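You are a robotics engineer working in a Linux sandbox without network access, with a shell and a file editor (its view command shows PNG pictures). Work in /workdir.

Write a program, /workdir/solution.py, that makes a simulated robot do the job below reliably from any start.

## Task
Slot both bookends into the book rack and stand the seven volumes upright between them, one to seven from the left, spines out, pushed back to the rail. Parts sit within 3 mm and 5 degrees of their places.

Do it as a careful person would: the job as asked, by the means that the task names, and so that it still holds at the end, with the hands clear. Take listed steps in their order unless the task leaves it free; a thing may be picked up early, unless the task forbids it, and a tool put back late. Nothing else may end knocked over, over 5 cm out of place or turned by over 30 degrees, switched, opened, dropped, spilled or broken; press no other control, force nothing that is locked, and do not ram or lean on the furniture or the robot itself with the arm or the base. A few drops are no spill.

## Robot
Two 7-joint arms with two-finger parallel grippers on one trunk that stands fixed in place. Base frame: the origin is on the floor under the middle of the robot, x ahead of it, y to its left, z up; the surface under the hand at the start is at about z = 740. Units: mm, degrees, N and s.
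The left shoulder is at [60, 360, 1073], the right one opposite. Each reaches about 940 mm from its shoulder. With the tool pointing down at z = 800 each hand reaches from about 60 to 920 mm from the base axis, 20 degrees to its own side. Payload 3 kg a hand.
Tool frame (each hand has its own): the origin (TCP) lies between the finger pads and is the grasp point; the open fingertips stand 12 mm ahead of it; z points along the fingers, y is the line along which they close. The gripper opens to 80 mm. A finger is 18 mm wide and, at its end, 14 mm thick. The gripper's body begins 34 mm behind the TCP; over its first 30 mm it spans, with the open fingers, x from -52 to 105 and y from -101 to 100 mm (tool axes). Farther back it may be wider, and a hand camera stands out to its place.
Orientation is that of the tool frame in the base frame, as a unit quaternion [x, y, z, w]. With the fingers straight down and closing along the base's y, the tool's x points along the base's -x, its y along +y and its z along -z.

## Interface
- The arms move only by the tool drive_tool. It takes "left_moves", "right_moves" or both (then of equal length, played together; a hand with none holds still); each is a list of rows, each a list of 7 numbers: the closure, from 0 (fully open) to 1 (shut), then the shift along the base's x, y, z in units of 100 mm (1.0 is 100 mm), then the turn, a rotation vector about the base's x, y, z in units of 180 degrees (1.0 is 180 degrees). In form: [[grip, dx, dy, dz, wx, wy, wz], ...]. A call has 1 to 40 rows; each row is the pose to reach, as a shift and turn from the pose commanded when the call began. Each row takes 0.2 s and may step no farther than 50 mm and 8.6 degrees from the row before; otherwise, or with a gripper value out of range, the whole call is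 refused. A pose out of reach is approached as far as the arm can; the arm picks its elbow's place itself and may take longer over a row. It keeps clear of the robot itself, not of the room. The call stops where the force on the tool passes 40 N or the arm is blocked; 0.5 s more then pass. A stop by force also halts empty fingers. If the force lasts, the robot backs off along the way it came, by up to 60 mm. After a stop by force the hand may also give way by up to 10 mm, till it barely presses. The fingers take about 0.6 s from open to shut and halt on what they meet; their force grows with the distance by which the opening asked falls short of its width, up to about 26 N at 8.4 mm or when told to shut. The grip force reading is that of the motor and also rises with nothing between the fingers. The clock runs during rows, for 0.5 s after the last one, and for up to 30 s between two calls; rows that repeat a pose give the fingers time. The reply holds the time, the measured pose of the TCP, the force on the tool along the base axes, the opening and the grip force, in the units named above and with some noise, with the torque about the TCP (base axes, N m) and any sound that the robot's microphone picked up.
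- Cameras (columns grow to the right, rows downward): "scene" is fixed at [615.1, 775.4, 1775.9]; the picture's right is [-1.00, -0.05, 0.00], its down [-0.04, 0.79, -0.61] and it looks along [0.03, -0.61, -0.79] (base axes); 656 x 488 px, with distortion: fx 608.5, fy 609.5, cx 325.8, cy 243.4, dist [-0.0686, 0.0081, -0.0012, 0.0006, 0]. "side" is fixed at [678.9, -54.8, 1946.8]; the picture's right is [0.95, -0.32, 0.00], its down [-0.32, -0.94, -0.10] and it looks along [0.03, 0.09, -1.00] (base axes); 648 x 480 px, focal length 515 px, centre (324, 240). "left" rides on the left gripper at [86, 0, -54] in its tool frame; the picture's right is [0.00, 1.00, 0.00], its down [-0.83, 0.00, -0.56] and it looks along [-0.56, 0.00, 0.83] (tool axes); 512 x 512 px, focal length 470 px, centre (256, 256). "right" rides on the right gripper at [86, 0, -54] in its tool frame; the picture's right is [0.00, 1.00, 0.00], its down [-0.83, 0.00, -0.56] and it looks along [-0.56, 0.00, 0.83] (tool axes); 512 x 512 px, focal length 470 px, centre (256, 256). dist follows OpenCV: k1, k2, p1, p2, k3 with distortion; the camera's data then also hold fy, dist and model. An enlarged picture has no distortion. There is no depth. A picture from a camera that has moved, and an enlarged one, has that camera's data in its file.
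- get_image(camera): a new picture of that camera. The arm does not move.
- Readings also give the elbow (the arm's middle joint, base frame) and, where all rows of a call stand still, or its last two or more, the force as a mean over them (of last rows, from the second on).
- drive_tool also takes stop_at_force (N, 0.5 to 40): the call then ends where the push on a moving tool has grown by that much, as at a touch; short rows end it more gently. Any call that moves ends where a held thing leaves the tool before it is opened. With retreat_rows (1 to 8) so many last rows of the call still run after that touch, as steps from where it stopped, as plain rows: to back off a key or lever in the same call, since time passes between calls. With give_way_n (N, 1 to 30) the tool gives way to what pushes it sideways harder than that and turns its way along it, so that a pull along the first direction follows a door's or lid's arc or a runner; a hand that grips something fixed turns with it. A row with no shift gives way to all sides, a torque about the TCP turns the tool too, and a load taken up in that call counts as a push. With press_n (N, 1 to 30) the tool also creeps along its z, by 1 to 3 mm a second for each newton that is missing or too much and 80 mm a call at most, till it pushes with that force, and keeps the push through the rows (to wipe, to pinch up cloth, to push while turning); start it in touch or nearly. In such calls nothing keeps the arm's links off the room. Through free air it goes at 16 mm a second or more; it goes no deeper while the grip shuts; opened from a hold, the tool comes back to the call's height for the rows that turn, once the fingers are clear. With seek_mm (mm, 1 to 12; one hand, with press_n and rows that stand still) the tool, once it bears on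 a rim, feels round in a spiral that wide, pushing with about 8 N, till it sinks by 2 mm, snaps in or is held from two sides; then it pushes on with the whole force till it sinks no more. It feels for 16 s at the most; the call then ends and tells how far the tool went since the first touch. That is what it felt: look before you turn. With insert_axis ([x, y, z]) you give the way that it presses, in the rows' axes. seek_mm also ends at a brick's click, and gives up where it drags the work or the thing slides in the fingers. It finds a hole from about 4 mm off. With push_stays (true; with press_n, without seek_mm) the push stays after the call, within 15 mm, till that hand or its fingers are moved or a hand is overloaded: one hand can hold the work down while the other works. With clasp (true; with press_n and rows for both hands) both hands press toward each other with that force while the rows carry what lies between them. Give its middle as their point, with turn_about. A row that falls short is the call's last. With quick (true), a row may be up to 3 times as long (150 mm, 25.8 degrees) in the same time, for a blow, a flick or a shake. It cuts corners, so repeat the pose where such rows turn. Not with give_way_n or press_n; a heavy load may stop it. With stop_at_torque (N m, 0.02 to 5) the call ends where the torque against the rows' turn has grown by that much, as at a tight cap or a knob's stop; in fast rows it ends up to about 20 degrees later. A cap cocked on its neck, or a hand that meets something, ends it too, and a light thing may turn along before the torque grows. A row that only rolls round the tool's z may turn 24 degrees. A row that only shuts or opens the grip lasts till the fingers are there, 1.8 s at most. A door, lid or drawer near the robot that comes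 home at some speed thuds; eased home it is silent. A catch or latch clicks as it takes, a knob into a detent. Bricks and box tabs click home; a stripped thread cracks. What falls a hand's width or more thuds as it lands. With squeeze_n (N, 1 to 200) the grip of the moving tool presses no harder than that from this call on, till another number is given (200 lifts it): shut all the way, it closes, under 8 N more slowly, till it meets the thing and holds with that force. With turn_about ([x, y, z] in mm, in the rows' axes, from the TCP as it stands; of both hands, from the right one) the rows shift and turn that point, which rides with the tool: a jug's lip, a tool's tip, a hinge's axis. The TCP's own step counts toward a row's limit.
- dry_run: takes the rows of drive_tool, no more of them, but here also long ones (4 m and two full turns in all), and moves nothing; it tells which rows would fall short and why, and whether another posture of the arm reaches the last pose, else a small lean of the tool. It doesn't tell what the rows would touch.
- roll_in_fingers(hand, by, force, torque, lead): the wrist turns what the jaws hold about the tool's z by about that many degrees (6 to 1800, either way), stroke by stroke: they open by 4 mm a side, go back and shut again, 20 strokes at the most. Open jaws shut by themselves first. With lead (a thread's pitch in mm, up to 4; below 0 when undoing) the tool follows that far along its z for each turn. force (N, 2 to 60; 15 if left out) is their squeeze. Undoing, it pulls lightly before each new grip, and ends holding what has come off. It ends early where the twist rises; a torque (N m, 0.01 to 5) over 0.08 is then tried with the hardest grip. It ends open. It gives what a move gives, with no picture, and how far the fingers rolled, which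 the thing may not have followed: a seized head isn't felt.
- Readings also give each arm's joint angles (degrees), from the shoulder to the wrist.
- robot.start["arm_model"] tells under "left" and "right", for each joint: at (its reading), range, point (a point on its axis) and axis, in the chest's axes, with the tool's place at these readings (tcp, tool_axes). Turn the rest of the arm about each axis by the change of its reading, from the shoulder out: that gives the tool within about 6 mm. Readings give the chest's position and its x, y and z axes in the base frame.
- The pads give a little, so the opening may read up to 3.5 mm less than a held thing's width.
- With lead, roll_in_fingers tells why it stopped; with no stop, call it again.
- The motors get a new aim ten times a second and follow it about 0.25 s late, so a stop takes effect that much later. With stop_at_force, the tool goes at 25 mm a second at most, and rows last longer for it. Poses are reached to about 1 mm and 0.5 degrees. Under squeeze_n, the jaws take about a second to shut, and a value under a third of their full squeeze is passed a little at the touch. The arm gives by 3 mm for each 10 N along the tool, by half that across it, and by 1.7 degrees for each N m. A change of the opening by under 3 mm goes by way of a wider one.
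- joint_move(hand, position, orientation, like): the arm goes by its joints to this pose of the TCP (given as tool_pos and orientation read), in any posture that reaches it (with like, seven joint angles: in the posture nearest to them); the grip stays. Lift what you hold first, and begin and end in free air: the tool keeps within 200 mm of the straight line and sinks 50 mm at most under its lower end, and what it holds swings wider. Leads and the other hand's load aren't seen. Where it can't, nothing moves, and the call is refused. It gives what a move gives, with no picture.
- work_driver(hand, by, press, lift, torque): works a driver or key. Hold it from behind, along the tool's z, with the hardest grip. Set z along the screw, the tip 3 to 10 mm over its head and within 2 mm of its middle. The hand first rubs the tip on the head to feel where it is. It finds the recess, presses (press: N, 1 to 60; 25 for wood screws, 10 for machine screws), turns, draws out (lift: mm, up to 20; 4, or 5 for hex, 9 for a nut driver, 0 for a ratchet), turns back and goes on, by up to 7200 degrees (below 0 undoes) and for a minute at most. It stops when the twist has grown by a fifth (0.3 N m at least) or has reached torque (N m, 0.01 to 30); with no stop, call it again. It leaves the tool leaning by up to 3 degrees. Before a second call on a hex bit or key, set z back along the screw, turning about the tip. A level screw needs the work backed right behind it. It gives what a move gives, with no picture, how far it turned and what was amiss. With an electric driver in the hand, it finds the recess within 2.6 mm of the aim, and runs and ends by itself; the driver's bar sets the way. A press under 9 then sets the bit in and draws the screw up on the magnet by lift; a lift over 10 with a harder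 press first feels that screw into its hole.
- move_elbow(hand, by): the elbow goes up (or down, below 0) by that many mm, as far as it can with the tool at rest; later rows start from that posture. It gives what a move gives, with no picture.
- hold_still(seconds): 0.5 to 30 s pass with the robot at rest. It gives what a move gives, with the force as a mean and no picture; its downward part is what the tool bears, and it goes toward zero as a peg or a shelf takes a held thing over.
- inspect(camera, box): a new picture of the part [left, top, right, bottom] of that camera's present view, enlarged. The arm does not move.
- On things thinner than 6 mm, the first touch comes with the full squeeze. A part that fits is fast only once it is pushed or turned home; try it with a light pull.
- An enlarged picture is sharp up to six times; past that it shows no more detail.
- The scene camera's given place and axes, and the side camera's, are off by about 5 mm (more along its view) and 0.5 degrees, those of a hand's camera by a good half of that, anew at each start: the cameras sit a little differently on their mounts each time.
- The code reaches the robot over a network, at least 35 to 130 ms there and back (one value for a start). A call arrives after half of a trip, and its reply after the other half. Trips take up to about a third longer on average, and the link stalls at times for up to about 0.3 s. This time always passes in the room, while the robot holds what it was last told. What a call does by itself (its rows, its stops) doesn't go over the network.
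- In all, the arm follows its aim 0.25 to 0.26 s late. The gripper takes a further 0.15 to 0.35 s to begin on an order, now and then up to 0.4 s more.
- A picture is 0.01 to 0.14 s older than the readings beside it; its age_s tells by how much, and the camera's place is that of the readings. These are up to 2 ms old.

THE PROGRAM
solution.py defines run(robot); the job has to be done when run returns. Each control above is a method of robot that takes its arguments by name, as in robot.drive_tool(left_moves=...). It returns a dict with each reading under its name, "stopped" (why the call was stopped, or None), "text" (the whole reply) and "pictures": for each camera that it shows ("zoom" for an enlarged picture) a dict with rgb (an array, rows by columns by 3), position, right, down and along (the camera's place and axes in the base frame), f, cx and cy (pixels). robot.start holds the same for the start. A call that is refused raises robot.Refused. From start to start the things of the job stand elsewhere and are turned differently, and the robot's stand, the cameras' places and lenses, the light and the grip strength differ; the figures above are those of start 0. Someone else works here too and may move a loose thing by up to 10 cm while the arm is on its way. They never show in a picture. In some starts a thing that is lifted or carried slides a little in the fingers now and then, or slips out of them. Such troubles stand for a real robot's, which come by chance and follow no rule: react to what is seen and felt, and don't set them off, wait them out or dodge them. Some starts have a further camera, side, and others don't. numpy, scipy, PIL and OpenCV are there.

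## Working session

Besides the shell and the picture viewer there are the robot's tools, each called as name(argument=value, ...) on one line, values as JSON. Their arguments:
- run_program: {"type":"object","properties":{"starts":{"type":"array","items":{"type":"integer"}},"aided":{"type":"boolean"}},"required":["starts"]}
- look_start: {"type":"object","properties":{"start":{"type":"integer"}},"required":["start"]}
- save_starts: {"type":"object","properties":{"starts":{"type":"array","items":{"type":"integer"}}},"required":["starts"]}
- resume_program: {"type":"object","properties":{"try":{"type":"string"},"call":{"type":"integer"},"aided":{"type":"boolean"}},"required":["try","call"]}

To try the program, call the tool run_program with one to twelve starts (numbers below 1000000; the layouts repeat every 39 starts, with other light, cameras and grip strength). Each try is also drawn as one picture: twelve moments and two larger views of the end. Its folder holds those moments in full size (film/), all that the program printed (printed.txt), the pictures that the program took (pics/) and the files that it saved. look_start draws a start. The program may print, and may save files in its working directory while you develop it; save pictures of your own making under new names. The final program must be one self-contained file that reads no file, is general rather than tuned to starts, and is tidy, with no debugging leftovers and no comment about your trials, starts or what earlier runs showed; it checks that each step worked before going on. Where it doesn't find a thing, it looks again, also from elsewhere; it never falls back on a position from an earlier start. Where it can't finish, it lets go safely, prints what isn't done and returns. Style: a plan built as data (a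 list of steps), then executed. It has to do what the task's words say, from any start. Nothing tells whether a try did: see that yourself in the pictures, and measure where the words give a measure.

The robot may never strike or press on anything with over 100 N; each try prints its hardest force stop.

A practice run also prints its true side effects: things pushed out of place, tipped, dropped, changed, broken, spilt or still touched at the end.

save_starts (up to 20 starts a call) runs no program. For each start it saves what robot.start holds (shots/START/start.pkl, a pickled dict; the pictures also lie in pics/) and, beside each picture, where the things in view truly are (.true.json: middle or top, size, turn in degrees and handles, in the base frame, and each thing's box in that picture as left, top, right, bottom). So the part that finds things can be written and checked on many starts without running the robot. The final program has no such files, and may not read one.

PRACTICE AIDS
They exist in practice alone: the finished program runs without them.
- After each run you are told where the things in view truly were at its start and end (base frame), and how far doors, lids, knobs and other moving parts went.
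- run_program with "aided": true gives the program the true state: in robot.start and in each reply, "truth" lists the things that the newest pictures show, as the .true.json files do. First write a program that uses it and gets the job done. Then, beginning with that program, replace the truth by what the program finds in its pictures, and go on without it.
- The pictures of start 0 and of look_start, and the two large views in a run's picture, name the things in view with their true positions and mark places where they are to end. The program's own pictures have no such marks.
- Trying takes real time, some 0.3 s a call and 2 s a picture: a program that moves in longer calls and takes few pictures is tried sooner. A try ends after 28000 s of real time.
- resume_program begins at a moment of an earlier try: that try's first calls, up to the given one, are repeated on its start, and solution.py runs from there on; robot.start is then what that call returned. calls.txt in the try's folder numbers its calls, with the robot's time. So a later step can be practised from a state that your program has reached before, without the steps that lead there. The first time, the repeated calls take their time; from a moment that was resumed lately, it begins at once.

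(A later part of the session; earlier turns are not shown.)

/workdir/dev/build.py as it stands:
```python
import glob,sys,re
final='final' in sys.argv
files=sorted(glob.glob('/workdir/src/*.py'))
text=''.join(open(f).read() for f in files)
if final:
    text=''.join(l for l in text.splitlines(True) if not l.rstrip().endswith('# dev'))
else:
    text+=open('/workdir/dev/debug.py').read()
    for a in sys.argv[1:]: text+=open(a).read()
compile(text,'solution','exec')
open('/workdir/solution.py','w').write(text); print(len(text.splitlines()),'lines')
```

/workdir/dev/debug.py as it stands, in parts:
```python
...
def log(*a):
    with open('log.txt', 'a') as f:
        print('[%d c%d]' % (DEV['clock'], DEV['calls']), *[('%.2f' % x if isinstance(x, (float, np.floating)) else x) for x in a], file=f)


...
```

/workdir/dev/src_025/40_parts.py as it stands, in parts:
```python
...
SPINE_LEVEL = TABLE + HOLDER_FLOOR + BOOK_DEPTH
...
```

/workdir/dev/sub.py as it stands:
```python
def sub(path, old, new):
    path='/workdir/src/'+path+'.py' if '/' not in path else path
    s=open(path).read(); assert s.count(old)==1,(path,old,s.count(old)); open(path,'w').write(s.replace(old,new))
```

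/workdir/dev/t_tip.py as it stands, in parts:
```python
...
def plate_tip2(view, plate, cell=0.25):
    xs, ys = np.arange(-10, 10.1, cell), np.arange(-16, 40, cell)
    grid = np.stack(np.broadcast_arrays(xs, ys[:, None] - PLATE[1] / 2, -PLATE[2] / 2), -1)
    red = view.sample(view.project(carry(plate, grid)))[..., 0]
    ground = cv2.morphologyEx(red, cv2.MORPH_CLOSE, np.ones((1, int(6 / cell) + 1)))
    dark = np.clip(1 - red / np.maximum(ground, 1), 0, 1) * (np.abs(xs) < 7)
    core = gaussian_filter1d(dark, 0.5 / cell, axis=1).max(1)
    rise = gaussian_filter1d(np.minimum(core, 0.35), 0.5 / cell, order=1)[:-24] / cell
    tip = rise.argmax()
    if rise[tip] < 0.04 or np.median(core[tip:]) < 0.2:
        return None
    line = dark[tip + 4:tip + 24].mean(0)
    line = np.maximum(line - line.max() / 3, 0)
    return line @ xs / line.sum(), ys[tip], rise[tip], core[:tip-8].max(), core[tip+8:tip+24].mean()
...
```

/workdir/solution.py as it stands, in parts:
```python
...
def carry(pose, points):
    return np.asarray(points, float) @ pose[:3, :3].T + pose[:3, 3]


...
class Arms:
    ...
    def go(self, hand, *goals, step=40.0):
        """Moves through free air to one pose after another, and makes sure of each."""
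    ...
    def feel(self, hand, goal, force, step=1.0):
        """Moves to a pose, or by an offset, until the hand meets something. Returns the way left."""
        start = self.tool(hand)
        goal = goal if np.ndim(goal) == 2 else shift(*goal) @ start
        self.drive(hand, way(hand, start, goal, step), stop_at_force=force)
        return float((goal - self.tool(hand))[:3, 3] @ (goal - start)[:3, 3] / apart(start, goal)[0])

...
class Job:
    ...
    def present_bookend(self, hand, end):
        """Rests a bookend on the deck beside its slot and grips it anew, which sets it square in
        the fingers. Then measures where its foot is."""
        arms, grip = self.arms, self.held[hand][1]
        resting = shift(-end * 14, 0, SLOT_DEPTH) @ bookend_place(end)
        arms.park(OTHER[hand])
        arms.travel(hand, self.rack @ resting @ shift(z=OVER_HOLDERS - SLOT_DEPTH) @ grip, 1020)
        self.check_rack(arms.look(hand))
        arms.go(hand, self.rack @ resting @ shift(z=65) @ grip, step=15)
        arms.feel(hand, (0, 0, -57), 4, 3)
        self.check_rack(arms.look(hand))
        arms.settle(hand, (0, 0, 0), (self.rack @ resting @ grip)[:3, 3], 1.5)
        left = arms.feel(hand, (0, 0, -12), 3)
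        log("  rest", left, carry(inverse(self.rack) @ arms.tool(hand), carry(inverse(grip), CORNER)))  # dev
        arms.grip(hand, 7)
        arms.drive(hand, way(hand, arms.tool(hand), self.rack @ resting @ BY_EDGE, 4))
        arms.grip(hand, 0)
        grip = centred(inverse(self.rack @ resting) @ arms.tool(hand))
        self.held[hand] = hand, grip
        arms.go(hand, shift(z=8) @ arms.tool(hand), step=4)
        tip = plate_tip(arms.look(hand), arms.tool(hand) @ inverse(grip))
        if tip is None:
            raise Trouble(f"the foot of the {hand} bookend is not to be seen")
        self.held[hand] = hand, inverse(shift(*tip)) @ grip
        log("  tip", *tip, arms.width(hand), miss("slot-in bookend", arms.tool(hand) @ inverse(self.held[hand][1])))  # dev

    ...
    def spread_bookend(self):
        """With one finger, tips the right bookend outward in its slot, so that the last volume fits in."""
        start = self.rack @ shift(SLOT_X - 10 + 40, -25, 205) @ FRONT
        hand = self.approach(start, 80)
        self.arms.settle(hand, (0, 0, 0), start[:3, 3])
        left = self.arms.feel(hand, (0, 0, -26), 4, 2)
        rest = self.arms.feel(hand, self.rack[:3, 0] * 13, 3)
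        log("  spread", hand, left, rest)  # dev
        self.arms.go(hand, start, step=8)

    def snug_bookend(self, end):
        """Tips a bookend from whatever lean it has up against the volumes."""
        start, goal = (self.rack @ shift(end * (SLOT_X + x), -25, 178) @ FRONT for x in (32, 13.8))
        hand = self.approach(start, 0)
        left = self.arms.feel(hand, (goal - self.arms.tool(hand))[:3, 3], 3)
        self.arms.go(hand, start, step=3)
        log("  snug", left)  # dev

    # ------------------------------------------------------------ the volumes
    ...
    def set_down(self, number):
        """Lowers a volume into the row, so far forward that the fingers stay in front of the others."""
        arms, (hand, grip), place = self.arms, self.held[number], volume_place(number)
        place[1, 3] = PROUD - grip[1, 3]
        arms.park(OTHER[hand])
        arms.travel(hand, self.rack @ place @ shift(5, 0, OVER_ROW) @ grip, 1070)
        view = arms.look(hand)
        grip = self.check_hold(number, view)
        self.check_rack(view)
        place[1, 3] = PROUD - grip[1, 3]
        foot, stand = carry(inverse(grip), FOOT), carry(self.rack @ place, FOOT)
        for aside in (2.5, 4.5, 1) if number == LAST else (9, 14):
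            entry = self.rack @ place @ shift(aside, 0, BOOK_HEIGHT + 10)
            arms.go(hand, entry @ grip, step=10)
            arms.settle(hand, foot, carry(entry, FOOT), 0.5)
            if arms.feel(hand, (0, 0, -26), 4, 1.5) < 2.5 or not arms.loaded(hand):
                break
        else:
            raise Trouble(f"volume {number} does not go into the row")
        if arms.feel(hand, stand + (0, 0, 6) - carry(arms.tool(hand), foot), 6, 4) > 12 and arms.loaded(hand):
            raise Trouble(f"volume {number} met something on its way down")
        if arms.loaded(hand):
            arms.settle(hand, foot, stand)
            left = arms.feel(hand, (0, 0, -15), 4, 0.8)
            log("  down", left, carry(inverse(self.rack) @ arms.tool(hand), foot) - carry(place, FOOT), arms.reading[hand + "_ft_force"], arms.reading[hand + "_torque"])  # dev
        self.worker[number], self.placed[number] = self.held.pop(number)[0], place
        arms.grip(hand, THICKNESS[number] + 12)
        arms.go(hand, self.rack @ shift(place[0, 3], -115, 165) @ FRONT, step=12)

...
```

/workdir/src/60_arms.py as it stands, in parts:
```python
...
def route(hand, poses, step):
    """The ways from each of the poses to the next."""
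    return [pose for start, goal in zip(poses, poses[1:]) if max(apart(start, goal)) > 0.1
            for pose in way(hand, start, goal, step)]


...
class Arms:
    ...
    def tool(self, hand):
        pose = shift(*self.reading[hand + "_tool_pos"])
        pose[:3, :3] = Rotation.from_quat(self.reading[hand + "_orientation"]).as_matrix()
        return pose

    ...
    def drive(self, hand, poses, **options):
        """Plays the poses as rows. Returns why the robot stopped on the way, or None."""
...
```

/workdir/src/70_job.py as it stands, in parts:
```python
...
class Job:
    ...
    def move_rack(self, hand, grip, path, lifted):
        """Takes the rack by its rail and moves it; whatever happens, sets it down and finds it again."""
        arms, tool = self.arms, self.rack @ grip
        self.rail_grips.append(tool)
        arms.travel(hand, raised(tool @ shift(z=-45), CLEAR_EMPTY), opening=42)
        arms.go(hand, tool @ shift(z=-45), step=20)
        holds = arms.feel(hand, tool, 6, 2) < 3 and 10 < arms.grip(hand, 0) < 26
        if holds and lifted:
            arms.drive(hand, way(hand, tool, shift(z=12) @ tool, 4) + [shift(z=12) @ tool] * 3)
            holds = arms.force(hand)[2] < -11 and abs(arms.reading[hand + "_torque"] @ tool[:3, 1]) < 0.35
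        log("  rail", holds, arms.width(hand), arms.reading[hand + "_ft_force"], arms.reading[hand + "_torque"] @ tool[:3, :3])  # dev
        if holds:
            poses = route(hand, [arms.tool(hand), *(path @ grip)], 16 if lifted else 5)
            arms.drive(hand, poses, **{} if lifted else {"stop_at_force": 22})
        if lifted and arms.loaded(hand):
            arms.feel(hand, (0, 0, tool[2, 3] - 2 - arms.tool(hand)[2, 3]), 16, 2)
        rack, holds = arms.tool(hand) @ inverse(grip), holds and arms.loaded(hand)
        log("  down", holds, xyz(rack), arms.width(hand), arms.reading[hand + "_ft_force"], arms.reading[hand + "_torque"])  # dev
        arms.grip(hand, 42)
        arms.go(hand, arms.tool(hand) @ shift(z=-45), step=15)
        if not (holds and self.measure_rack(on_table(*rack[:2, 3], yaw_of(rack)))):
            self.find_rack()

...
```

```bash
cd /workdir && cat src/40_parts.py src/50_reach.py
```

```text
# ---------------------------------------------------------------- seeing volumes and bookends

LYING = turn("z", -90) @ turn("x", -90)
SPINE_LEVEL = TABLE + HOLDER_FLOOR + BOOK_DEPTH


class Pattern:
    """What a flat face looks like: points in its thing's frame, each with a colour.
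    It holds no detail finer than `blur` mm. Light may vary along z as a curve of the order `shading`."""

    def __init__(self, points, colours, blur, shading=0):
        self.points, self.colours = points, np.asarray(colours, np.float32)
        self.blur, self.shading = blur, shading

    def likeness(self, view, image, poses, keep):
        """For each pose, how well the picture correlates with the pattern once its light is
        evened and its whites are made neutral. The mean hue counts for less than the markings."""
        placed = carry_all(poses, self.points[keep])
        both = np.concatenate([self.colours[None, keep], view.sample(view.project(placed), image)])
        light, slopes = both.mean(2), np.vander(self.points[keep, 2] / BOOK_HEIGHT, self.shading + 1)
        both /= np.maximum(light @ np.linalg.pinv(slopes * light[0, :, None]).T @ slopes.T, 0.05)[..., None]
        whiteness = both[0].min(1) ** 4
        both /= (whiteness @ both)[:, None] / whiteness.sum() + 1
        mean = both.mean(1, keepdims=True)
        both = (both - 0.5 * (mean + mean.mean(2, keepdims=True))).reshape(len(both), -1)
        both /= np.linalg.norm(both, axis=1, keepdims=True) + 1e-6
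        return both[1:] @ both[0]

    def align(self, view, pose, ranges, others=(), pivot=(0, 0, 0)):
        """The pose that fits the picture best, and how well (1 is perfectly). `ranges` tells
        how far it may be shifted along its own axes, and turned about them at the pivot.
        Of poses that fit about equally well, the nearest is taken."""
        placed, ranges = carry(pose, self.points), np.asarray(ranges, float)
        keep = view.shows(placed, others)
        if keep.mean() < 0.2:
            return pose, 0.0

        def posed(offsets):
            return pose @ shift(*pivot) @ twist(offsets) @ inverse(shift(*pivot))

        def merit(offsets, keep):
            return self.likeness(view, image, posed(offsets), keep) + 6 / (100 + (offsets ** 2).sum(1))

        few = keep & (np.random.default_rng(0).random(len(keep)) < 400 / keep.sum())
        offsets = 2 * np.array(list(itertools.product(*[np.arange(-(r // 2), r // 2 + 1) for r in ranges])))
        image = view.softened(1.5, placed[keep].mean(0))
        scores = np.concatenate([merit(part, few) for part in np.array_split(offsets, len(offsets) // 2000 + 1)])
        best, step = offsets[scores.argmax()], 1.0
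        keep &= view.shows(carry(posed(best), self.points), others)
        if keep.mean() < 0.15:
            return pose, 0.0
        image = view.softened(self.blur, placed[keep].mean(0))
        moves = np.array(list(itertools.product(*[(0, -1, 1) if r else (0,) for r in ranges])))
        while step > 0.05:
            tried = np.clip(best + step * moves, -1.5 * ranges, 1.5 * ranges)
            scores = merit(tried, keep)
            best, step = tried[scores.argmax()], step if scores.max() > scores[0] + 1e-5 else step / 2
        return posed(best), float(self.likeness(view, image, posed([best]), keep)[0])


def spine_points(number, length):
    down, across = np.mgrid[:length, :int(THICKNESS[number])].reshape(2, -1) + 0.5
    return np.column_stack([across - THICKNESS[number] / 2, np.full(len(down), -BOOK_DEPTH / 2),
                            BOOK_HEIGHT / 2 - down])


def sketched_spine(number, shading=0):
    """A drawing of a volume's spine: its colour, its numbered label and its title."""
    middle = int(2 * THICKNESS[number])
    image = np.full((440, 2 * middle, 3), COLOUR[number], np.float32)
    image[30:135, 6:-6] = 220
    digit = np.zeros((160, 160), np.uint8)
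    cv2.putText(digit, str(number), (30, 120), cv2.FONT_HERSHEY_SIMPLEX, 3, 1, 12)
    digit = cv2.dilate(digit, np.ones((3, 11), np.uint8))
    left, top, across, down = cv2.boundingRect(digit)
    half = 14 if number == 1 else 20
    digit = cv2.resize(digit[top:top + down, left:left + across], (2 * half, 76))
    image[44:120, middle - half:middle + half][digit > 0] = 25
    ink = 25 if sum(COLOUR[number]) > 420 else 220
    for top, cover in ((163, 0.4), (224, 0.45), (284, 0.55), (345, 0.6)):
        letter = image[top:top + 46, middle - 22:middle + 22]
        letter += cover * (ink - letter)
    image = cv2.resize(cv2.GaussianBlur(image, None, 5), None, fx=0.25, fy=0.25, interpolation=cv2.INTER_AREA)
    return Pattern(spine_points(number, len(image)), image.reshape(-1, 3), 1.3, shading)


def photographed_spine(view, number, book):
    points = spine_points(number, int(BOOK_HEIGHT))
    points = points[view.shows(carry(book, points))]
    placed = carry(book, points)
    return Pattern(points, view.sample(view.project(placed)[None], view.softened(0.5, placed.mean(0)))[0], 0.5, 2)


def digit_marks(view, count=50, cell=1.5):
    """The places, at the height of a lying volume's spine, that are dark on a white ground."""
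    xs, ys = np.arange(150, 1100, cell), np.arange(-700, 700, cell)
    plan, shown = view.plan(xs, ys, SPINE_LEVEL)
    disc = cv2.getStructuringElement(cv2.MORPH_ELLIPSE, (9, 9))
    marks = cv2.GaussianBlur(cv2.morphologyEx(plan.min(2) * shown, cv2.MORPH_BLACKHAT, disc), None, 4 / cell)
    peaks = np.argwhere((marks == maximum_filter(marks, 7)) & (marks > 8) & shown)
    return [(xs[i], ys[j], SPINE_LEVEL) for i, j in sorted(peaks, key=lambda p: -marks[tuple(p)])[:count]]


def spine_matches(view):
    """Every reading of the picture as a volume that lies spine up: score, number and pose."""
    spines = {number: sketched_spine(number) for number in THICKNESS}
    around = np.array([turn("z", heading) @ LYING @ shift(0, BOOK_DEPTH / 2, down - BOOK_HEIGHT / 2)
                       for heading in range(0, 360, 5) for down in (17, 21.5)])
    matches = []
    for mark in digit_marks(view):
        poses, image = shift(*mark) @ around, view.softened(1.5, mark)
        rough = {n: spine.likeness(view, image, poses, slice(None, None, 17)) for n, spine in spines.items()}
        for number in sorted(rough, key=lambda n: -rough[n].max())[:2]:
            if rough[number].max() > 0.55:
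                book, score = spines[number].align(view, poses[rough[number].argmax()], (2, 0, 4, 0, 4, 0))
                if score > 0.78 and view.shows(carry(book, spines[number].points)).mean() > 0.8:
                    matches.append((score, number, book))
    return matches


def best_matches(matches):
    """The volumes' poses by number, each number and each place given to its best match."""
    found = {}
    for _, number, book in sorted(matches, key=lambda match: -match[0]):
        if number not in found and all(apart(book, other)[0] > 30 for other in found.values()):
            found[number] = book
    return found


def plate_outline():
    """Points on a bookend's outline, above the part that a slot hides, and their outward directions."""
    top, marks = PLATE[2] / 2, []
    for s in (1, -1):
        marks += [(s * 50, z, s, 0) for z in np.arange(top - 132, top - 15, 6)]
        marks += [(s * 20, z, -s, 0) for z in np.arange(top - 132, top - 73, 6)]
        marks += [(s * y, top, 0, 1) for y in np.arange(2, 35, 4)]
        for a in np.radians(np.arange(8, 90, 15)):
            y, z = s * np.cos(a), np.sin(a)
            marks += [(s * 35 + 15 * y, top - 15 + 15 * z, y, z), (20 * y, top - 73 + 20 * z, -y, -z)]
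    marks = np.insert(np.array(marks, float), (0, 2), 0, axis=1)
    return marks[:, :3], marks[:, 3:]


def fit_bookend(view, guess, across, along, others=()):
    """The pose of a standing bookend near the guess, and how clearly its outline shows."""
    points, outward = plate_outline()
    keep = view.shows(carry(guess, points), others)
    if keep.mean() < 0.4:
        return guess, 0.0
    points, outward = points[keep], outward[keep]
    at, beyond = (view.project(carry(guess, points + step)) for step in (0, outward))
    beside = view.project(carry(guess, points + np.cross(outward, (1, 0, 0)))) - at
    normal = beside[:, ::-1] * (1, -1) / np.linalg.norm(beside, axis=1, keepdims=True)
    normal *= np.sign(((beyond - at) * normal).sum(1, keepdims=True))
    image, foot = cv2.GaussianBlur(view.rgb, None, 1.0), shift(z=SLOT_DEPTH / 2 - PLATE[2] / 2)

    def best_of(shifts, slides, leans):
        offsets = np.array([(x, y, 0, 0, lean, 0) for x in shifts for y in slides for lean in leans])
        poses = guess @ foot @ twist(offsets) @ inverse(foot)
        face = np.sign(carry(inverse(guess), view.eye)[0]) * np.array([PLATE[0] / 2, 0, 0])
        pixels = view.project(carry_all(poses, points + face))
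        outer, inner, deeper = (view.sample(pixels + step * normal, image) for step in (3, -3, -7))
        scores = (np.minimum(np.linalg.norm(outer - inner, axis=2), 40)
                  - np.minimum(np.linalg.norm(deeper - inner, axis=2), 40)
                  - 0.2 * np.ptp(inner, axis=2)).mean(1)
        return offsets[scores.argmax()], poses[scores.argmax()], float(scores.max())

    rough, _, _ = best_of(np.arange(-across, across + 0.1), np.arange(-along, along + 0.1), np.arange(-3, 3.1))
    fine = np.linspace(-1, 1, 9)
    return best_of(rough[0] + min(across, 1) * fine, rough[1] + min(along, 1) * fine, rough[4] + fine)[1:]


def plate_tip(view, plate, cell=0.25):
    """How far the near corner of a held bookend's foot is from where its pose has it, across
    and along, or None. The bookend has to hang edge-on in front of the deck."""
    xs, ys = np.arange(-7, 7.1, cell), np.arange(-16, 40, cell)
    grid = np.stack(np.broadcast_arrays(xs, ys[:, None] - PLATE[1] / 2, -PLATE[2] / 2), -1)
    red = view.sample(view.project(carry(plate, grid)))[..., 0]
    dark = np.clip(1 - red / np.maximum(np.median(red, 1, keepdims=True), 1), 0, 1)
    core = gaussian_filter1d(dark, 0.5 / cell, axis=1).max(1)
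    rise = gaussian_filter1d(np.minimum(core, 0.25), 0.5 / cell, order=1)[:-24] / cell
    tip = rise.argmax()
    if rise[tip] < 0.04 or np.median(core[tip:]) < 0.2:
        return None
    line = dark[tip + 4:tip + 24].mean(0)
    line = np.maximum(line - line.max() / 3, 0)
    return line @ xs / line.sum(), ys[tip]


# ---------------------------------------------------------------- where the hands can go

FRONT = turn("z", 90) @ DOWN
BY_SPINE = shift(0, 24 - BOOK_DEPTH / 2, 0) @ turn("x", 90) @ FRONT
BY_TOP = shift(0, 15 - BOOK_DEPTH / 2, BOOK_HEIGHT / 2 - 24) @ FRONT
BY_EDGE = shift(0, -8, PLATE[2] / 2 - 30.5) @ FRONT
PUSH = [shift(0, y, z) @ turn("x", 8) @ FRONT for y, z in ((-107, 146), (-67, 153), (-59.8, 147))]
PROUD, GAP = -68.0, 0.5
OVER_ROW, OVER_HOLDERS = BOOK_HEIGHT + 30, SPINE_LEVEL - TABLE + 12
MOST_SLIDE, MOST_FOOTWARD, MOST_TOPWARD = 60.0, 32.0, 14.0


def centred(grip):
    """A grip as parallel fingers make it: in the thing's middle plane, closing across it."""
    return shift(0, *grip[1:3, 3]) @ turn("x", np.degrees(np.arctan2(grip[1, 2], -grip[2, 2]))) @ FRONT


def shoulder(hand):
    return np.array([60.0, SIDE[hand] * 360.0, 1073.0])


def wrist_angles(hand, tools):
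    """How far each tool is turned about the vertical, counted so that no way between two
    such angles passes the wrist's stop; and the angle midway between the stops."""
    axis = tools[..., :3, 2]
    x, y, z = np.moveaxis(tools[..., :3, 3] - 207 * axis - shoulder(hand), -1, 0)
    out = np.hypot(x, y)
    slope = np.arctan2(z, out) - np.radians(np.interp(np.hypot(out, z), (400, 600, 750, 810), (64, 48, 32, 15)))
    forearm = np.stack([x, y, out * np.tan(slope)], -1)
    ahead = forearm - (forearm * axis).sum(-1, keepdims=True) * axis
    ahead += ahead[..., 2:] / (1 - axis[..., 2:]) * axis
    middle = np.degrees(np.arctan2(ahead[..., 1], ahead[..., 0])) - SIDE[hand] * 45
    spin = tools @ DOWN
    angle = np.degrees(np.arctan2(spin[..., 1, 0] - spin[..., 0, 1], spin[..., 0, 0] + spin[..., 1, 1]))
    return middle + wrap(angle - middle), middle


def spare_reach(hand, tools):
    """How far each tool pose is inside the arm's reach (mm) and the wrist's range (half degrees)."""
    axis = tools[..., :3, 2]
    wrist = tools[..., :3, 3] - 207 * axis - shoulder(hand)
    along = (wrist * axis).sum(-1)
    across = np.sqrt(np.maximum((wrist * wrist).sum(-1) - along ** 2, 0))
    angle, middle = wrist_angles(hand, tools)
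    return np.minimum(719 - np.hypot(along, across - 88), 2 * (167 - np.abs(angle - middle)))


def within_reach(hand, tool):
    """The pose, drawn a little toward the shoulder if the hand does not reach it otherwise."""
    inward = (shoulder(hand) - tool[:3, 3]) * (1, 1, 0)
    nearer = (shift(*part * inward) @ tool for part in np.arange(0, 0.12, 0.005))
    return next((pose for pose in nearer if spare_reach(hand, pose) > 6), tool)


def grid_points(*blocks, spacing=22.0):
    """Points that fill boxes, each given by its least and greatest corner."""
    return np.concatenate([list(itertools.product(*[
        np.linspace(a, b, int(np.ceil((b - a) / spacing)) + 1) for a, b in zip(*block)])) for block in blocks])


def rim_points(left, front, right, back, z):
    return grid_points(*[((left, y, z), (right, y, z)) for y in (front, back)],
                       *[((x, front, z), (x, back, z)) for x in (left, right)], spacing=15)


HAND_BODY = grid_points(((-25, -101, -34), (25, 101, -34)), ((-52, -15, -43), (-30, 15, -43)),
                        ((-52, -15, -85), (-52, 15, -85)), ((44, -20, -45), (115, 20, -45)),
                        ((115, -20, -90), (115, 20, -68)), ((-55, -40, -130), (55, 40, -130)))
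FINGERS = grid_points(((-12, -48, -22), (12, 48, -22)), ((-9, -36, 12), (9, 36, 12)))
RACK_FOOT = rim_points(-RACK_HALF[0], -RACK_HALF[1], *RACK_HALF, 5)
ROW_TOP = rim_points(-SLOT_X - 6, RAIL_FACE - BOOK_DEPTH, SLOT_X + 6, RAIL_FACE, DECK + BOOK_HEIGHT)


def clearance(poses, points, boxes):
    """For each pose, the least distance from its points to any of the boxes."""
    least = np.full(len(poses), 999.0)
    for pose, half in boxes:
        beyond = np.abs(carry_all(inverse(pose) @ poses, points)) - half
        least = np.minimum(least, np.linalg.norm(np.maximum(beyond, 0), axis=2).min(1))
    return least


def volume_size(number):
    return np.array([THICKNESS[number], BOOK_DEPTH, BOOK_HEIGHT])


def volume_place(number):
    """Where a volume belongs in the rack's frame: in a row that is centred between the slots."""
    widths = np.array(list(THICKNESS.values())) + GAP
    x = widths[:number].sum() - widths[number - 1] / 2 - widths.sum() / 2
    return shift(x, RAIL_FACE - BOOK_DEPTH / 2, DECK + BOOK_HEIGHT / 2)


def bookend_place(end):
    return shift(end * SLOT_X, 0, DECK - SLOT_DEPTH + PLATE[2] / 2)


def nearer_hand(pose):
    return min(HANDS, key=lambda hand: np.linalg.norm(pose[:3, 3] - shoulder(hand)))


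def offset_needed(book, racks):
    """For each place of the rack: how far along the spine of a lying volume the hand has to
    shift, for its body to pass the filled rack."""
    across, _, along = np.moveaxis(carry_all(inverse(book) @ racks, ROW_TOP), 2, 0)
    footward = np.minimum(np.where(np.abs(across) < 109, along, 999).min(1) - 34, 0)
    topward = np.maximum(np.where(np.abs(across) < 109, along, -999).max(1) + 34, 0)
    return np.where(topward - MOST_TOPWARD < -footward - MOST_FOOTWARD, topward, footward)


def rail_grip(x, lean, cant, flip):
    """A grip on the rail in the rack's frame; the tool may lean along it and cant across it."""
    y = (RAIL_FACE + RACK_HALF[1]) / 2 - 5 * np.sin(np.radians(cant))
    z = RAIL_TOP - (7 if cant else 13 if lean else 16)
    return shift(x, y, z) @ turn("x", cant) @ turn("y", lean) @ turn("z", flip) @ DOWN


def best_first(ways):
    return [way[1:] for way in sorted(ways, key=lambda way: -way[0])]


class RackPlanner:
    """Finds where the rack should stand so that both hands reach it, and how to get it there."""

    def __init__(self, volumes, bookends, racks):
        self.volumes, self.bookends = volumes, bookends
        self.tall = ([box(pose, volume_size(n)) for n, pose in volumes.items()]
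                     + [box(pose, PLATE) for pose in bookends])
        self.holders = [box(on_table(*pose[:2, 3], yaw_of(pose)), (HOLDER_PITCH + 5, 160, 60))
                        for pose in (*volumes.values(), *bookends)]
        taken = self.holders + [rack_boxes(rack)[0] for rack in racks]
        corners = [carry(pose, half * (x, y, 0))[:2] for pose, half in taken for x in (1, -1) for y in (1, -1)]
        self.foremost = min(x for x, _ in corners[:4 * len(self.holders) + 4]) + 15
        self.known_free = corners + [(self.foremost - 120, y) for _, y in corners]

    def room(self, racks, overhang=22):
        """The room around each rack pose: to the holders, and to the edge of the ground known to be free.
        The table may end just ahead of where the things stood, so the rack's middle keeps well behind that."""
        hull = ConvexHull(self.known_free).equations
        corners = (racks @ np.array([(x * 115, y * 68, 0, 1) for x in (1, -1) for y in (1, -1)]).T)[:, :2]
        inside = overhang - (hull[:, :2] @ corners + hull[:, 2:]).max((1, 2))
        inside = np.minimum(inside, (racks[:, 0, 3] - self.foremost) / 2)
        room = np.zeros(len(racks))
        room[inside > 0] = clearance(racks[inside > 0], RACK_FOOT, self.holders)
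        return np.minimum(room, 10 + inside)

    def working_reach(self, racks):
        """The spare reach for the farthest of the moves that fill the rack."""
        spare = [spare_reach(OTHER[nearer_hand(pose)], racks @ tool) for n, pose in self.volumes.items()
                 for tool in (volume_place(n) @ shift(5, -30, OVER_ROW) @ BY_TOP,
                              *(shift(volume_place(n)[0, 3]) @ PUSH))]
        ends = [[spare_reach(hand, racks @ bookend_place(end * SIDE[hand]) @ shift(z=OVER_HOLDERS) @ BY_EDGE)
                 for hand in HANDS] for end in (1, -1)]
        return np.min(spare + [np.min(ends, 1).max(0)], 0)

    def crowding(self, racks):
        """How much the filled rack is in the way of taking the volumes. Up to 1, sliding them helps."""
        shares = []
        for book in self.volumes.values():
            offset, hand = offset_needed(book, racks), nearer_hand(book)
            slide = MOST_SLIDE if min(apart(book, plate)[0] for plate in self.bookends) > 120 else 0
            ahead = slide if spare_reach(hand, shift(z=200) @ book @ shift(z=slide) @ BY_SPINE) > 5 else 0
            shares += [-offset / (slide + MOST_FOOTWARD), offset / (ahead + MOST_TOPWARD)]
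        return np.max(shares, 0)

    def well_placed(self, racks, spare=5):
        good = (self.working_reach(racks) > spare) & (racks[:, 1, 0] < 0.1)
        good[good] = self.crowding(racks[good]) < 1
        return good

    def grip_margin(self, hand, racks, grip):
        """Positive where the hand can take that grip without touching anything else."""
        tools = racks @ grip
        margin = np.min([spare_reach(hand, pose) for pose in (tools, tools @ shift(z=-45))], 0) - 4
        if clearance(grip[None], HAND_BODY, rack_boxes(np.eye(4)) + [box(shift(z=-50), (2e3, 2e3, 100))])[0] < 5:
            return np.full(len(racks), -99.0)
        room = clearance(tools[margin > 0], np.vstack([HAND_BODY, HAND_BODY - (0, 0, 45), FINGERS]), self.tall)
        margin[margin > 0] = np.minimum(margin[margin > 0], 3 * (room - 7))
        return margin

    def goals(self, rack):
        """Good places for the rack, and the merit of each."""
        goals = twist([(x, y, TABLE, 0, 0, yaw) for x in range(300, 850, 10)
                       for y in range(-240, 241, 5) for yaw in range(-185, 6, 5)])
        goals = goals[self.well_placed(goals)]
        room = self.room(goals)
        goals, room = goals[room > 4], room[room > 4]
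        merit = (10 * np.sqrt(np.minimum(room, 25)) + 7 * np.sqrt(np.minimum(self.working_reach(goals), 50))
                 - 25 * self.crowding(goals) - 30 * goals[:, 1, 0]
                 - 0.05 * np.linalg.norm(goals[:, :3, 3] - rack[:3, 3], axis=1))
        best = np.argsort(-merit)[:3000]
        return goals[best], merit[best]

    def landings(self, goals, merit):
        """For each grip that can carry the rack level: the best goal where it can let go."""
        found = []
        for hand, lean, flip in itertools.product(HANDS, (0, 12, -12, 23, -23), (0, 180)):
            grip = rail_grip(0, lean, 0, flip)
            margin = np.minimum(self.grip_margin(hand, goals, grip),
                                spare_reach(hand, goals @ shift(z=OVER_HOLDERS) @ grip) - 4)
            score = merit + np.minimum(margin, 20) - 0.4 * abs(lean) - 999 * (margin <= 0)
            if (margin > 0).any():
                found.append((score.max(), hand, grip, goals[score.argmax()]))
        return found

    def moves(self, rack):
        """Ways to move the rack, best first: hand, grip, the rack's poses, and whether it is lifted.
        Where the hand has no room to set it down at a goal, it is set down short of one and towed in."""
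        goals, merit = self.goals(rack)
        if not len(goals):
            return
        landings, ways = self.landings(goals, merit), []
        if not landings:
            ways = [way for way in self.tows(rack, goals, []) if self.well_placed(way[3][-1:])[0]]
            landings = [] if ways else self.landings(*self.approaches(goals))
        ways += [(score + min(margin, 20), hand, grip, [goal], True) for score, hand, grip, goal in landings
                 for margin in self.grip_margin(hand, rack[None], grip) if margin > 0]
        yield from best_first(ways)
        yield from best_first(self.tows(rack, goals, landings))

    def carried(self, hand, grip, rack, goal):
        """The rack's poses from lifting to just over the goal: as low as may be, turned where there is most room."""
        spin = wrist_angles(hand, goal @ grip)[0] - wrist_angles(hand, rack @ grip)[0]
        yaws, routes = yaw_of(rack) + np.linspace(0, spin, 2 + int(abs(spin) // 7)), []
        for offset in itertools.product(range(-100, 101, 20), range(-60, 61, 10)):
            spot = goal[:2, 3] + offset
            route = twist([(*place, TABLE, 0, 0, yaw) for place, yaw in (
                *zip(np.linspace(rack[:2, 3], spot, 12), itertools.repeat(yaws[0])),
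                *zip(itertools.repeat(spot), yaws[1:-1]),
                *zip(np.linspace(spot, goal[:2, 3], 6), itertools.repeat(yaws[-1])))])
            room = np.clip(self.room(route, 35), 0, 20)
            score = room.min() + room.mean() - 0.03 * np.hypot(*offset)
            score += 5 * min(spare_reach(hand, shift(z=OVER_HOLDERS / 2) @ route @ grip).min() - 4, 0)
            routes.append((score, room.min(), route))
        _, room, route = max(routes, key=lambda route: route[0])
        low = clearance(shift(z=15) @ route @ grip, np.vstack([HAND_BODY, FINGERS]), self.tall).min() > 7
        return shift(z=OVER_HOLDERS if room < 5 else 15 if low else 50) @ route

    def drags(self, rack):
        """For each point of the rail, the rack's poses by heading and step when it is drawn along a line,
        and for each hand and grip there how good each of these drags is (far below zero if impossible)."""
        for x, y in itertools.product((-100, -55, 0, 55, 100), (RAIL_FACE + 7, 5)):
            paths = np.array([towed(rack, (x, y), heading) for heading in range(0, 360, 10)])
            racks, shape, options = paths.reshape(-1, 4, 4), paths.shape[:2], []
            free = self.room(racks, 30) > min(self.room(rack[None], 30)[0] - 1, 3)
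            cants = (0, 12, 22, 32) if y > RAIL_FACE else (0,)
            for hand, lean, cant, flip in itertools.product(HANDS, range(-45, 46, 15), cants, (0, 180)):
                grip = rail_grip(x, lean, cant, flip)
                start = self.grip_margin(hand, rack[None], grip)[0]
                if start > 0:
                    held = np.cumprod((free & (self.grip_margin(hand, racks, grip) > 0)).reshape(shape), 1)
                    ease = min(start, 10) - 1.5 * cant - 0.1 * abs(lean) - 15 * (y < RAIL_FACE)
                    options.append((hand, grip, ease - np.arange(shape[1]) - 999 * (held == 0)))
            if options:
                yield paths, options

    def approaches(self, goals):
        """Places from which one drag leads to a goal (the best of each bearing), and the merit of each."""
        firsts = sorted(np.unique(np.round([yaw_of(goal) for goal in goals]), return_index=True)[1])[:4]
        racks, merit = map(np.concatenate, zip(*[
            (paths.reshape(-1, 4, 4), np.max([ease for _, _, ease in options], 0).ravel())
            for goal in goals[firsts] for paths, options in self.drags(goal)]))
        return racks[merit > -500], merit[merit > -500]

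    def lift_margin(self, racks, landings):
        margins = [self.grip_margin(hand, racks, grip) for _, hand, grip, _ in landings]
        return np.max(margins + [np.zeros(len(racks))], 0)

    def tows(self, rack, goals, landings):
        """Ways to drag the rack to where it can be used or lifted, or else toward such a place."""
        ways, ends = [], np.array([(-80, 0, 0, 1), (80, 0, 0, 1)]).T
        near = twist([(*(rack[:3, 3] + (x, y, 0)), 0, 0, yaw_of(rack) + yaw) for x in range(-300, 101, 15)
                      for y in range(-120, 121, 6) for yaw in range(-40, 41, 8)])
        near = near[self.room(near, 30) > 3]
        goals = np.concatenate([goals, near[self.lift_margin(near, landings) > 12]])
        nearest = KDTree((goals @ ends).reshape(len(goals), -1))
        to_go = nearest.query((rack @ ends).ravel())[0] + 10
        for paths, options in self.drags(rack):
            racks = paths.reshape(-1, 4, 4)
            lift = self.lift_margin(racks, landings)
            gain = np.where(self.well_placed(racks), 60 + np.minimum(self.working_reach(racks), 40),
                            np.where(lift > 5, 20 + np.minimum(lift, 30), 0))
            gain += np.minimum(self.room(racks, 30), 8)
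            gain -= 80 * nearest.query((racks @ ends).reshape(len(racks), -1))[0] / to_go
            for hand, grip, ease in options:
                score = gain + ease.ravel()
                heading, step = divmod(score.argmax(), paths.shape[1])
                if score.max() > -500:
                    ways.append((score.max(), hand, grip, paths[heading, :step + 1], False))
        return ways


def towed(rack, point, heading, step=15.0, count=14, gyration=110.0):
    """The poses that the rack passes, sliding freely, when a point of it is drawn along a line."""
    pull, poses = step / 3 * np.array([np.cos(np.radians(heading)), np.sin(np.radians(heading))]), []
    for _ in range(3 * count):
        lever = rack[:2, :2] @ (-point[1], point[0]) / gyration
        slide = np.linalg.solve(np.eye(2) + np.outer(lever, lever), pull)
        rack = moved(rack, [*slide, 0, 0, 0, np.degrees(lever @ slide / gyration)])
        poses.append(rack)
    return poses[2::3]
```

```bash
cd /workdir && cat dev/sub.py && python - <<'E'
exec(open('dev/sub.py').read())
sub('40_parts','''    xs, ys = np.arange(-7, 7.1, cell), np.arange(-16, 40, cell)''','''    xs, ys = np.arange(-10, 10.1, cell), np.arange(-16, 40, cell)''')
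sub('40_parts','''    dark = np.clip(1 - red / np.maximum(np.median(red, 1, keepdims=True), 1), 0, 1)
''','''    ground = cv2.morphologyEx(red, cv2.MORPH_CLOSE, np.ones((1, int(6 / cell) + 1)))
    dark = np.clip(1 - red / np.maximum(ground, 1), 0, 1) * (np.abs(xs) < 7)
''')
sub('40_parts','''np.minimum(core, 0.25)''','''np.minimum(core, 0.35)''')
sub('70_job','''            poses = route(hand, [arms.tool(hand), *(path @ grip)], 16 if lifted else 5)
            arms.drive(hand, poses, **{} if lifted else {"stop_at_force": 22})
''','''            low = lifted and path[0][2, 3] < SPINE_LEVEL
            arms.drive(hand, route(hand, [arms.tool(hand), *(path @ grip)], 16 if lifted else 5),
                       stop_at_force=7 if low else 22)
''')
E
sed -n 286,302p src/70_job.py; cat dev/debug.py
```

```text
def sub(path, old, new):
    path='/workdir/src/'+path+'.py' if '/' not in path else path
    s=open(path).read(); assert s.count(old)==1,(path,old,s.count(old)); open(path,'w').write(s.replace(old,new))

    def reseat(self, number):
        """If a fallen volume leans out of its holder, draws its spine back over its place so that it drops in."""
        arms, place = self.arms, self.stored[number]
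        for _ in range(3):
            hand, view = self.look_at_spine(number)
            book, score = sketched_spine(number, 1).align(view, place, (50, 0, 30, 0, 4, 0))
            aside, _, along = carry(inverse(place), book[:3, 3])
            log("reseat", number, score, aside, along, miss(number, book))  # dev
            if score < 0.7 or abs(aside) < 6:
                return
            tool = place @ shift(aside, -37, np.clip(along, -10, 10)) @ BY_SPINE
            self.hover(hand, tool, THICKNESS[number] + 20)
            arms.feel(hand, (0, 0, -48), 3, 2)
            arms.grip(hand, THICKNESS[number] + 8)
            arms.feel(hand, -(aside + 4 * np.sign(aside)) * place[:3, 0], 8, 2)
            arms.go(hand, shift(z=40) @ arms.tool(hand), step=10)


np.set_printoptions(precision=1, suppress=True, linewidth=170)
NAMES = {1: 'red', 2: 'orange', 3: 'yellow', 4: 'green', 5: 'teal', 6: 'blue', 7: 'purple'}
DEV = {'truth': [], 'pics': 0, 'calls': 0, 'clock': 0}


def log(*a):
    with open('log.txt', 'a') as f:
        print('[%d c%d]' % (DEV['clock'], DEV['calls']), *[('%.2f' % x if isinstance(x, (float, np.floating)) else x) for x in a], file=f)


def true_of(name, near=None):
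    name = NAMES[name] + ' volume' if name in NAMES else name
    ts = [t for t in DEV['truth'] if t['name'] == name]
    if near is not None:
        ts.sort(key=lambda t: np.linalg.norm(np.array(t['centre']) - near[:3, 3]))
    return ts[0] if ts else None


def miss(name, pose):
    t = true_of(name, pose)
    if t is None:
        return ''
    d = pose[:3, 3] - t['centre'] + ((0, 0, 34) if name == 'book rack' else 0)
    return 'MISS %s yaw %.1f tilt %d' % (d, wrap(2 * (yaw_of(pose) - t['yaw'])) / 2, t['tilt'])


def xyz(pose):
    return np.array([*pose[:3, 3], yaw_of(pose)])


class Spy:
    def __init__(self, robot):
        self.robot, self.start, self.Refused = robot, robot.start, robot.Refused

    def __getattr__(self, name):
        def call(**kw):
            r = getattr(self.robot, name)(**kw)
            DEV['calls'] += 1
            DEV['clock'] = r.get('clock', DEV['clock'])
            if r.get('pictures'):
                DEV['pics'] += 1
                DEV['truth'] = r.get('truth') or []
            with open('replies.txt', 'a') as f:
                hs = [h for h in HANDS if h + '_moves' in kw]
                print(DEV['calls'], r.get('clock'), name, kw.get('camera', ''), *[(h[0], len(kw[h + '_moves']), r[h + '_tool_pos'], 'w', r[h + '_gripper_width'], r[h + '_grip_force'], 'F', r[h + '_ft_force'], 'T', r[h + '_torque']) for h in hs if h + '_tool_pos' in r], (r.get('stopped') or '')[:70], file=f)
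                if r.get('pictures') and r.get('truth'):
                    import json
                    json.dump(r['truth'], open('truth_%d.json' % DEV['calls'], 'w'))
            extra = [x for x in r['text'].split('\n') if 'sound' in x.lower() or 'microph' in x.lower() or 'heard' in x.lower()]
            if extra:
                log('SOUND', extra)
            if r.get('stopped') and 'as much as was asked' not in r['stopped']:
                log('STOP', r['stopped'][:200])
            return r
        return call


plain_run = run


def run(robot):
    plain_run(Spy(robot))
```

```bash
cd /workdir && python - <<'E'
import glob,re,numpy as np
np.set_printoptions(precision=1,suppress=True)
R={'rest':[],'spread':[],'snug':[],'down':[]}
for f in glob.glob('runs/02[0156]_start*/log.txt'):
    for l in open(f):
        m=re.search(r'\]\s+(rest|snug|down) (-?[\d.]+)( |$)',l)
        if m: R[m[1]].append([float(m[2])])
        m=re.search(r'spread \w+ (-?[\d.]+) (-?[\d.]+)',l)
        if m: R['spread'].append([float(m[1]),float(m[2])])
for k,v in R.items(): print(k,len(v),np.percentile(v,[0,2,10,50,90,98,100],axis=0).T)
E
sed -n 1,40p dev/final.py
```

```text
rest 90 [[ 2.4  2.5  3.   4.4  5.5 12.  12.2]]
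spread 29 [[-1.2 -1.1 -0.8 -0.1  0.7  1.1  1.3]
 [-0.7 -0.7 -0.6  0.1  0.8  1.1  1.2]]
snug 56 [[-1.8 -1.5 -0.9  0.3  1.3  2.1  2.2]]
down 226 [[5.7 6.5 6.9 8.1 9.  9.6 9.9]]
import sys,glob,json,numpy as np
X={'red':-69,'orange':-48,'yellow':-25,'green':-1,'teal':22,'blue':43.5,'purple':66.5}
for d in sys.argv[1:]:
    f=max(glob.glob(d+'/truth_*.json'),key=lambda f:int(f.split('_')[-1][:-5])); T=json.load(open(f)); R=next(t for t in T if t['name']=='book rack')
    a=np.radians(R['yaw']); M=np.array([[np.cos(a),np.sin(a)],[-np.sin(a),np.cos(a)]]); o=[]
    for t in T:
        p=M@(np.array(t['centre'][:2])-R['centre'][:2]); n=t['name'].split()[0]
        if n in X and 'volume' in t['name']: o.append((X[n],'%s %.1f,%.1f'%(n[0],p[0]-X[n],p[1]-1.5)))
        elif 'bookend' in t['name']: o.append((p[0],'E %.1f,%.1f/%d'%(p[0]-82.5*np.sign(p[0]),p[1],t['tilt'])))
    print(d[5:],' | '.join(x for _,x in sorted(o)))
```

```bash
cd /workdir && python - <<'E'
exec(open('dev/sub.py').read())
sub('70_job','''        left = arms.feel(hand, (0, 0, -12), 3)
        log("  rest", left, carry(''','''        arms.feel(hand, (0, 0, -12), 3)
        log("  rest", carry(''')
sub('70_job','''        left = self.arms.feel(hand, (0, 0, -26), 4, 2)
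        rest = self.arms.feel(hand, self.rack[:3, 0] * 13, 3)
        log("  spread", hand, left, rest)  # dev
''','''        self.arms.feel(hand, (0, 0, -26), 4, 2)
        self.arms.feel(hand, self.rack[:3, 0] * 13, 3)
''')
sub('70_job','''        left = self.arms.feel(hand, (goal - self.arms.tool(hand))[:3, 3], 3)
        self.arms.go(hand, start, step=3)
        log("  snug", left)  # dev
''','''        self.arms.feel(hand, (goal - self.arms.tool(hand))[:3, 3], 3)
        self.arms.go(hand, start, step=3)
''')
sub('70_job','''            left = arms.feel(hand, (0, 0, -15), 4, 0.8)
            log("  down", left, carry(''','''            arms.feel(hand, (0, 0, -15), 4, 0.8)
            log("  down", carry(''')
E
python dev/build.py final && python - <<'E'
import ast,re
s=open('/workdir/solution.py').read(); t=ast.parse(s)
print(max(map(len,s.splitlines())), [i+1 for i,l in enumerate(s.splitlines()) if len(l)>120], 'log(' in s)
# unused locals and globals
for f in ast.walk(t):
    if isinstance(f,ast.FunctionDef):
        st={n.id for n in ast.walk(f) if isinstance(n,ast.Name) and isinstance(n.ctx,ast.Store)}|{a.arg for a in f.args.args}
        ld={n.id for n in ast.walk(f) if isinstance(n,ast.Name) and isinstance(n.ctx,ast.Load)}
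        u=st-ld-{'_','self'}
        if u: print(f.name,u)
names=[n.name for n in ast.walk(t) if isinstance(n,(ast.FunctionDef,ast.ClassDef))]+[x.id for n in t.body if isinstance(n,ast.Assign) for tg in n.targets for x in ast.walk(tg) if isinstance(x,ast.Name)]
print([n for n in names if len(re.findall(r'\b'+n+r'\b',s))<2])
E
grep -n "options\|others" solution.py | head -40
```

```text
1524 lines
118 [] False
slot_bookend {'plate'}
['run']
260:def rack_edges(view, rack, reach, others=()):
278:        marks = marks[view.shows(carry(rack, marks[:, 0]), [*others, *rack_boxes(rack, 1.5)], 4)]
284:def fit_rack(views, rack, reaches=(12, 6, 3), others=(), mounts=None):
301:        seen = [rack_edges(view, on_table(*x[:3]), reach, others) for view in views]
334:def spot_rack(view, others=()):
337:        fits = [fit_rack([view], guess @ turn("z", flip), (24, 12, 6, 3), others) for flip in (0, 180)]
372:    def align(self, view, pose, ranges, others=(), pivot=(0, 0, 0)):
377:        keep = view.shows(placed, others)
392:        keep &= view.shows(carry(posed(best), self.points), others)
487:def fit_bookend(view, guess, across, along, others=()):
490:    keep = view.shows(carry(guess, points), others)
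777:            racks, shape, options = paths.reshape(-1, 4, 4), paths.shape[:2], []
786:                    options.append((hand, grip, ease - np.arange(shape[1]) - 999 * (held == 0)))
787:            if options:
788:                yield paths, options
794:            (paths.reshape(-1, 4, 4), np.max([ease for _, _, ease in options], 0).ravel())
795:            for goal in goals[firsts] for paths, options in self.drags(goal)]))
811:        for paths, options in self.drags(rack):
818:            for hand, grip, ease in options:
902:    def drive(self, hand, poses, **options):
906:            self.reading = self.robot.drive_tool(**self.rows(hand, poses[:count]), **options)
963:    def grip(self, hand, opening, **options):
966:        self.drive(hand, [self.tool(hand)] * 4, **options)
1413:        """Lowers a volume into the row, so far forward that the fingers stay in front of the others."""
```

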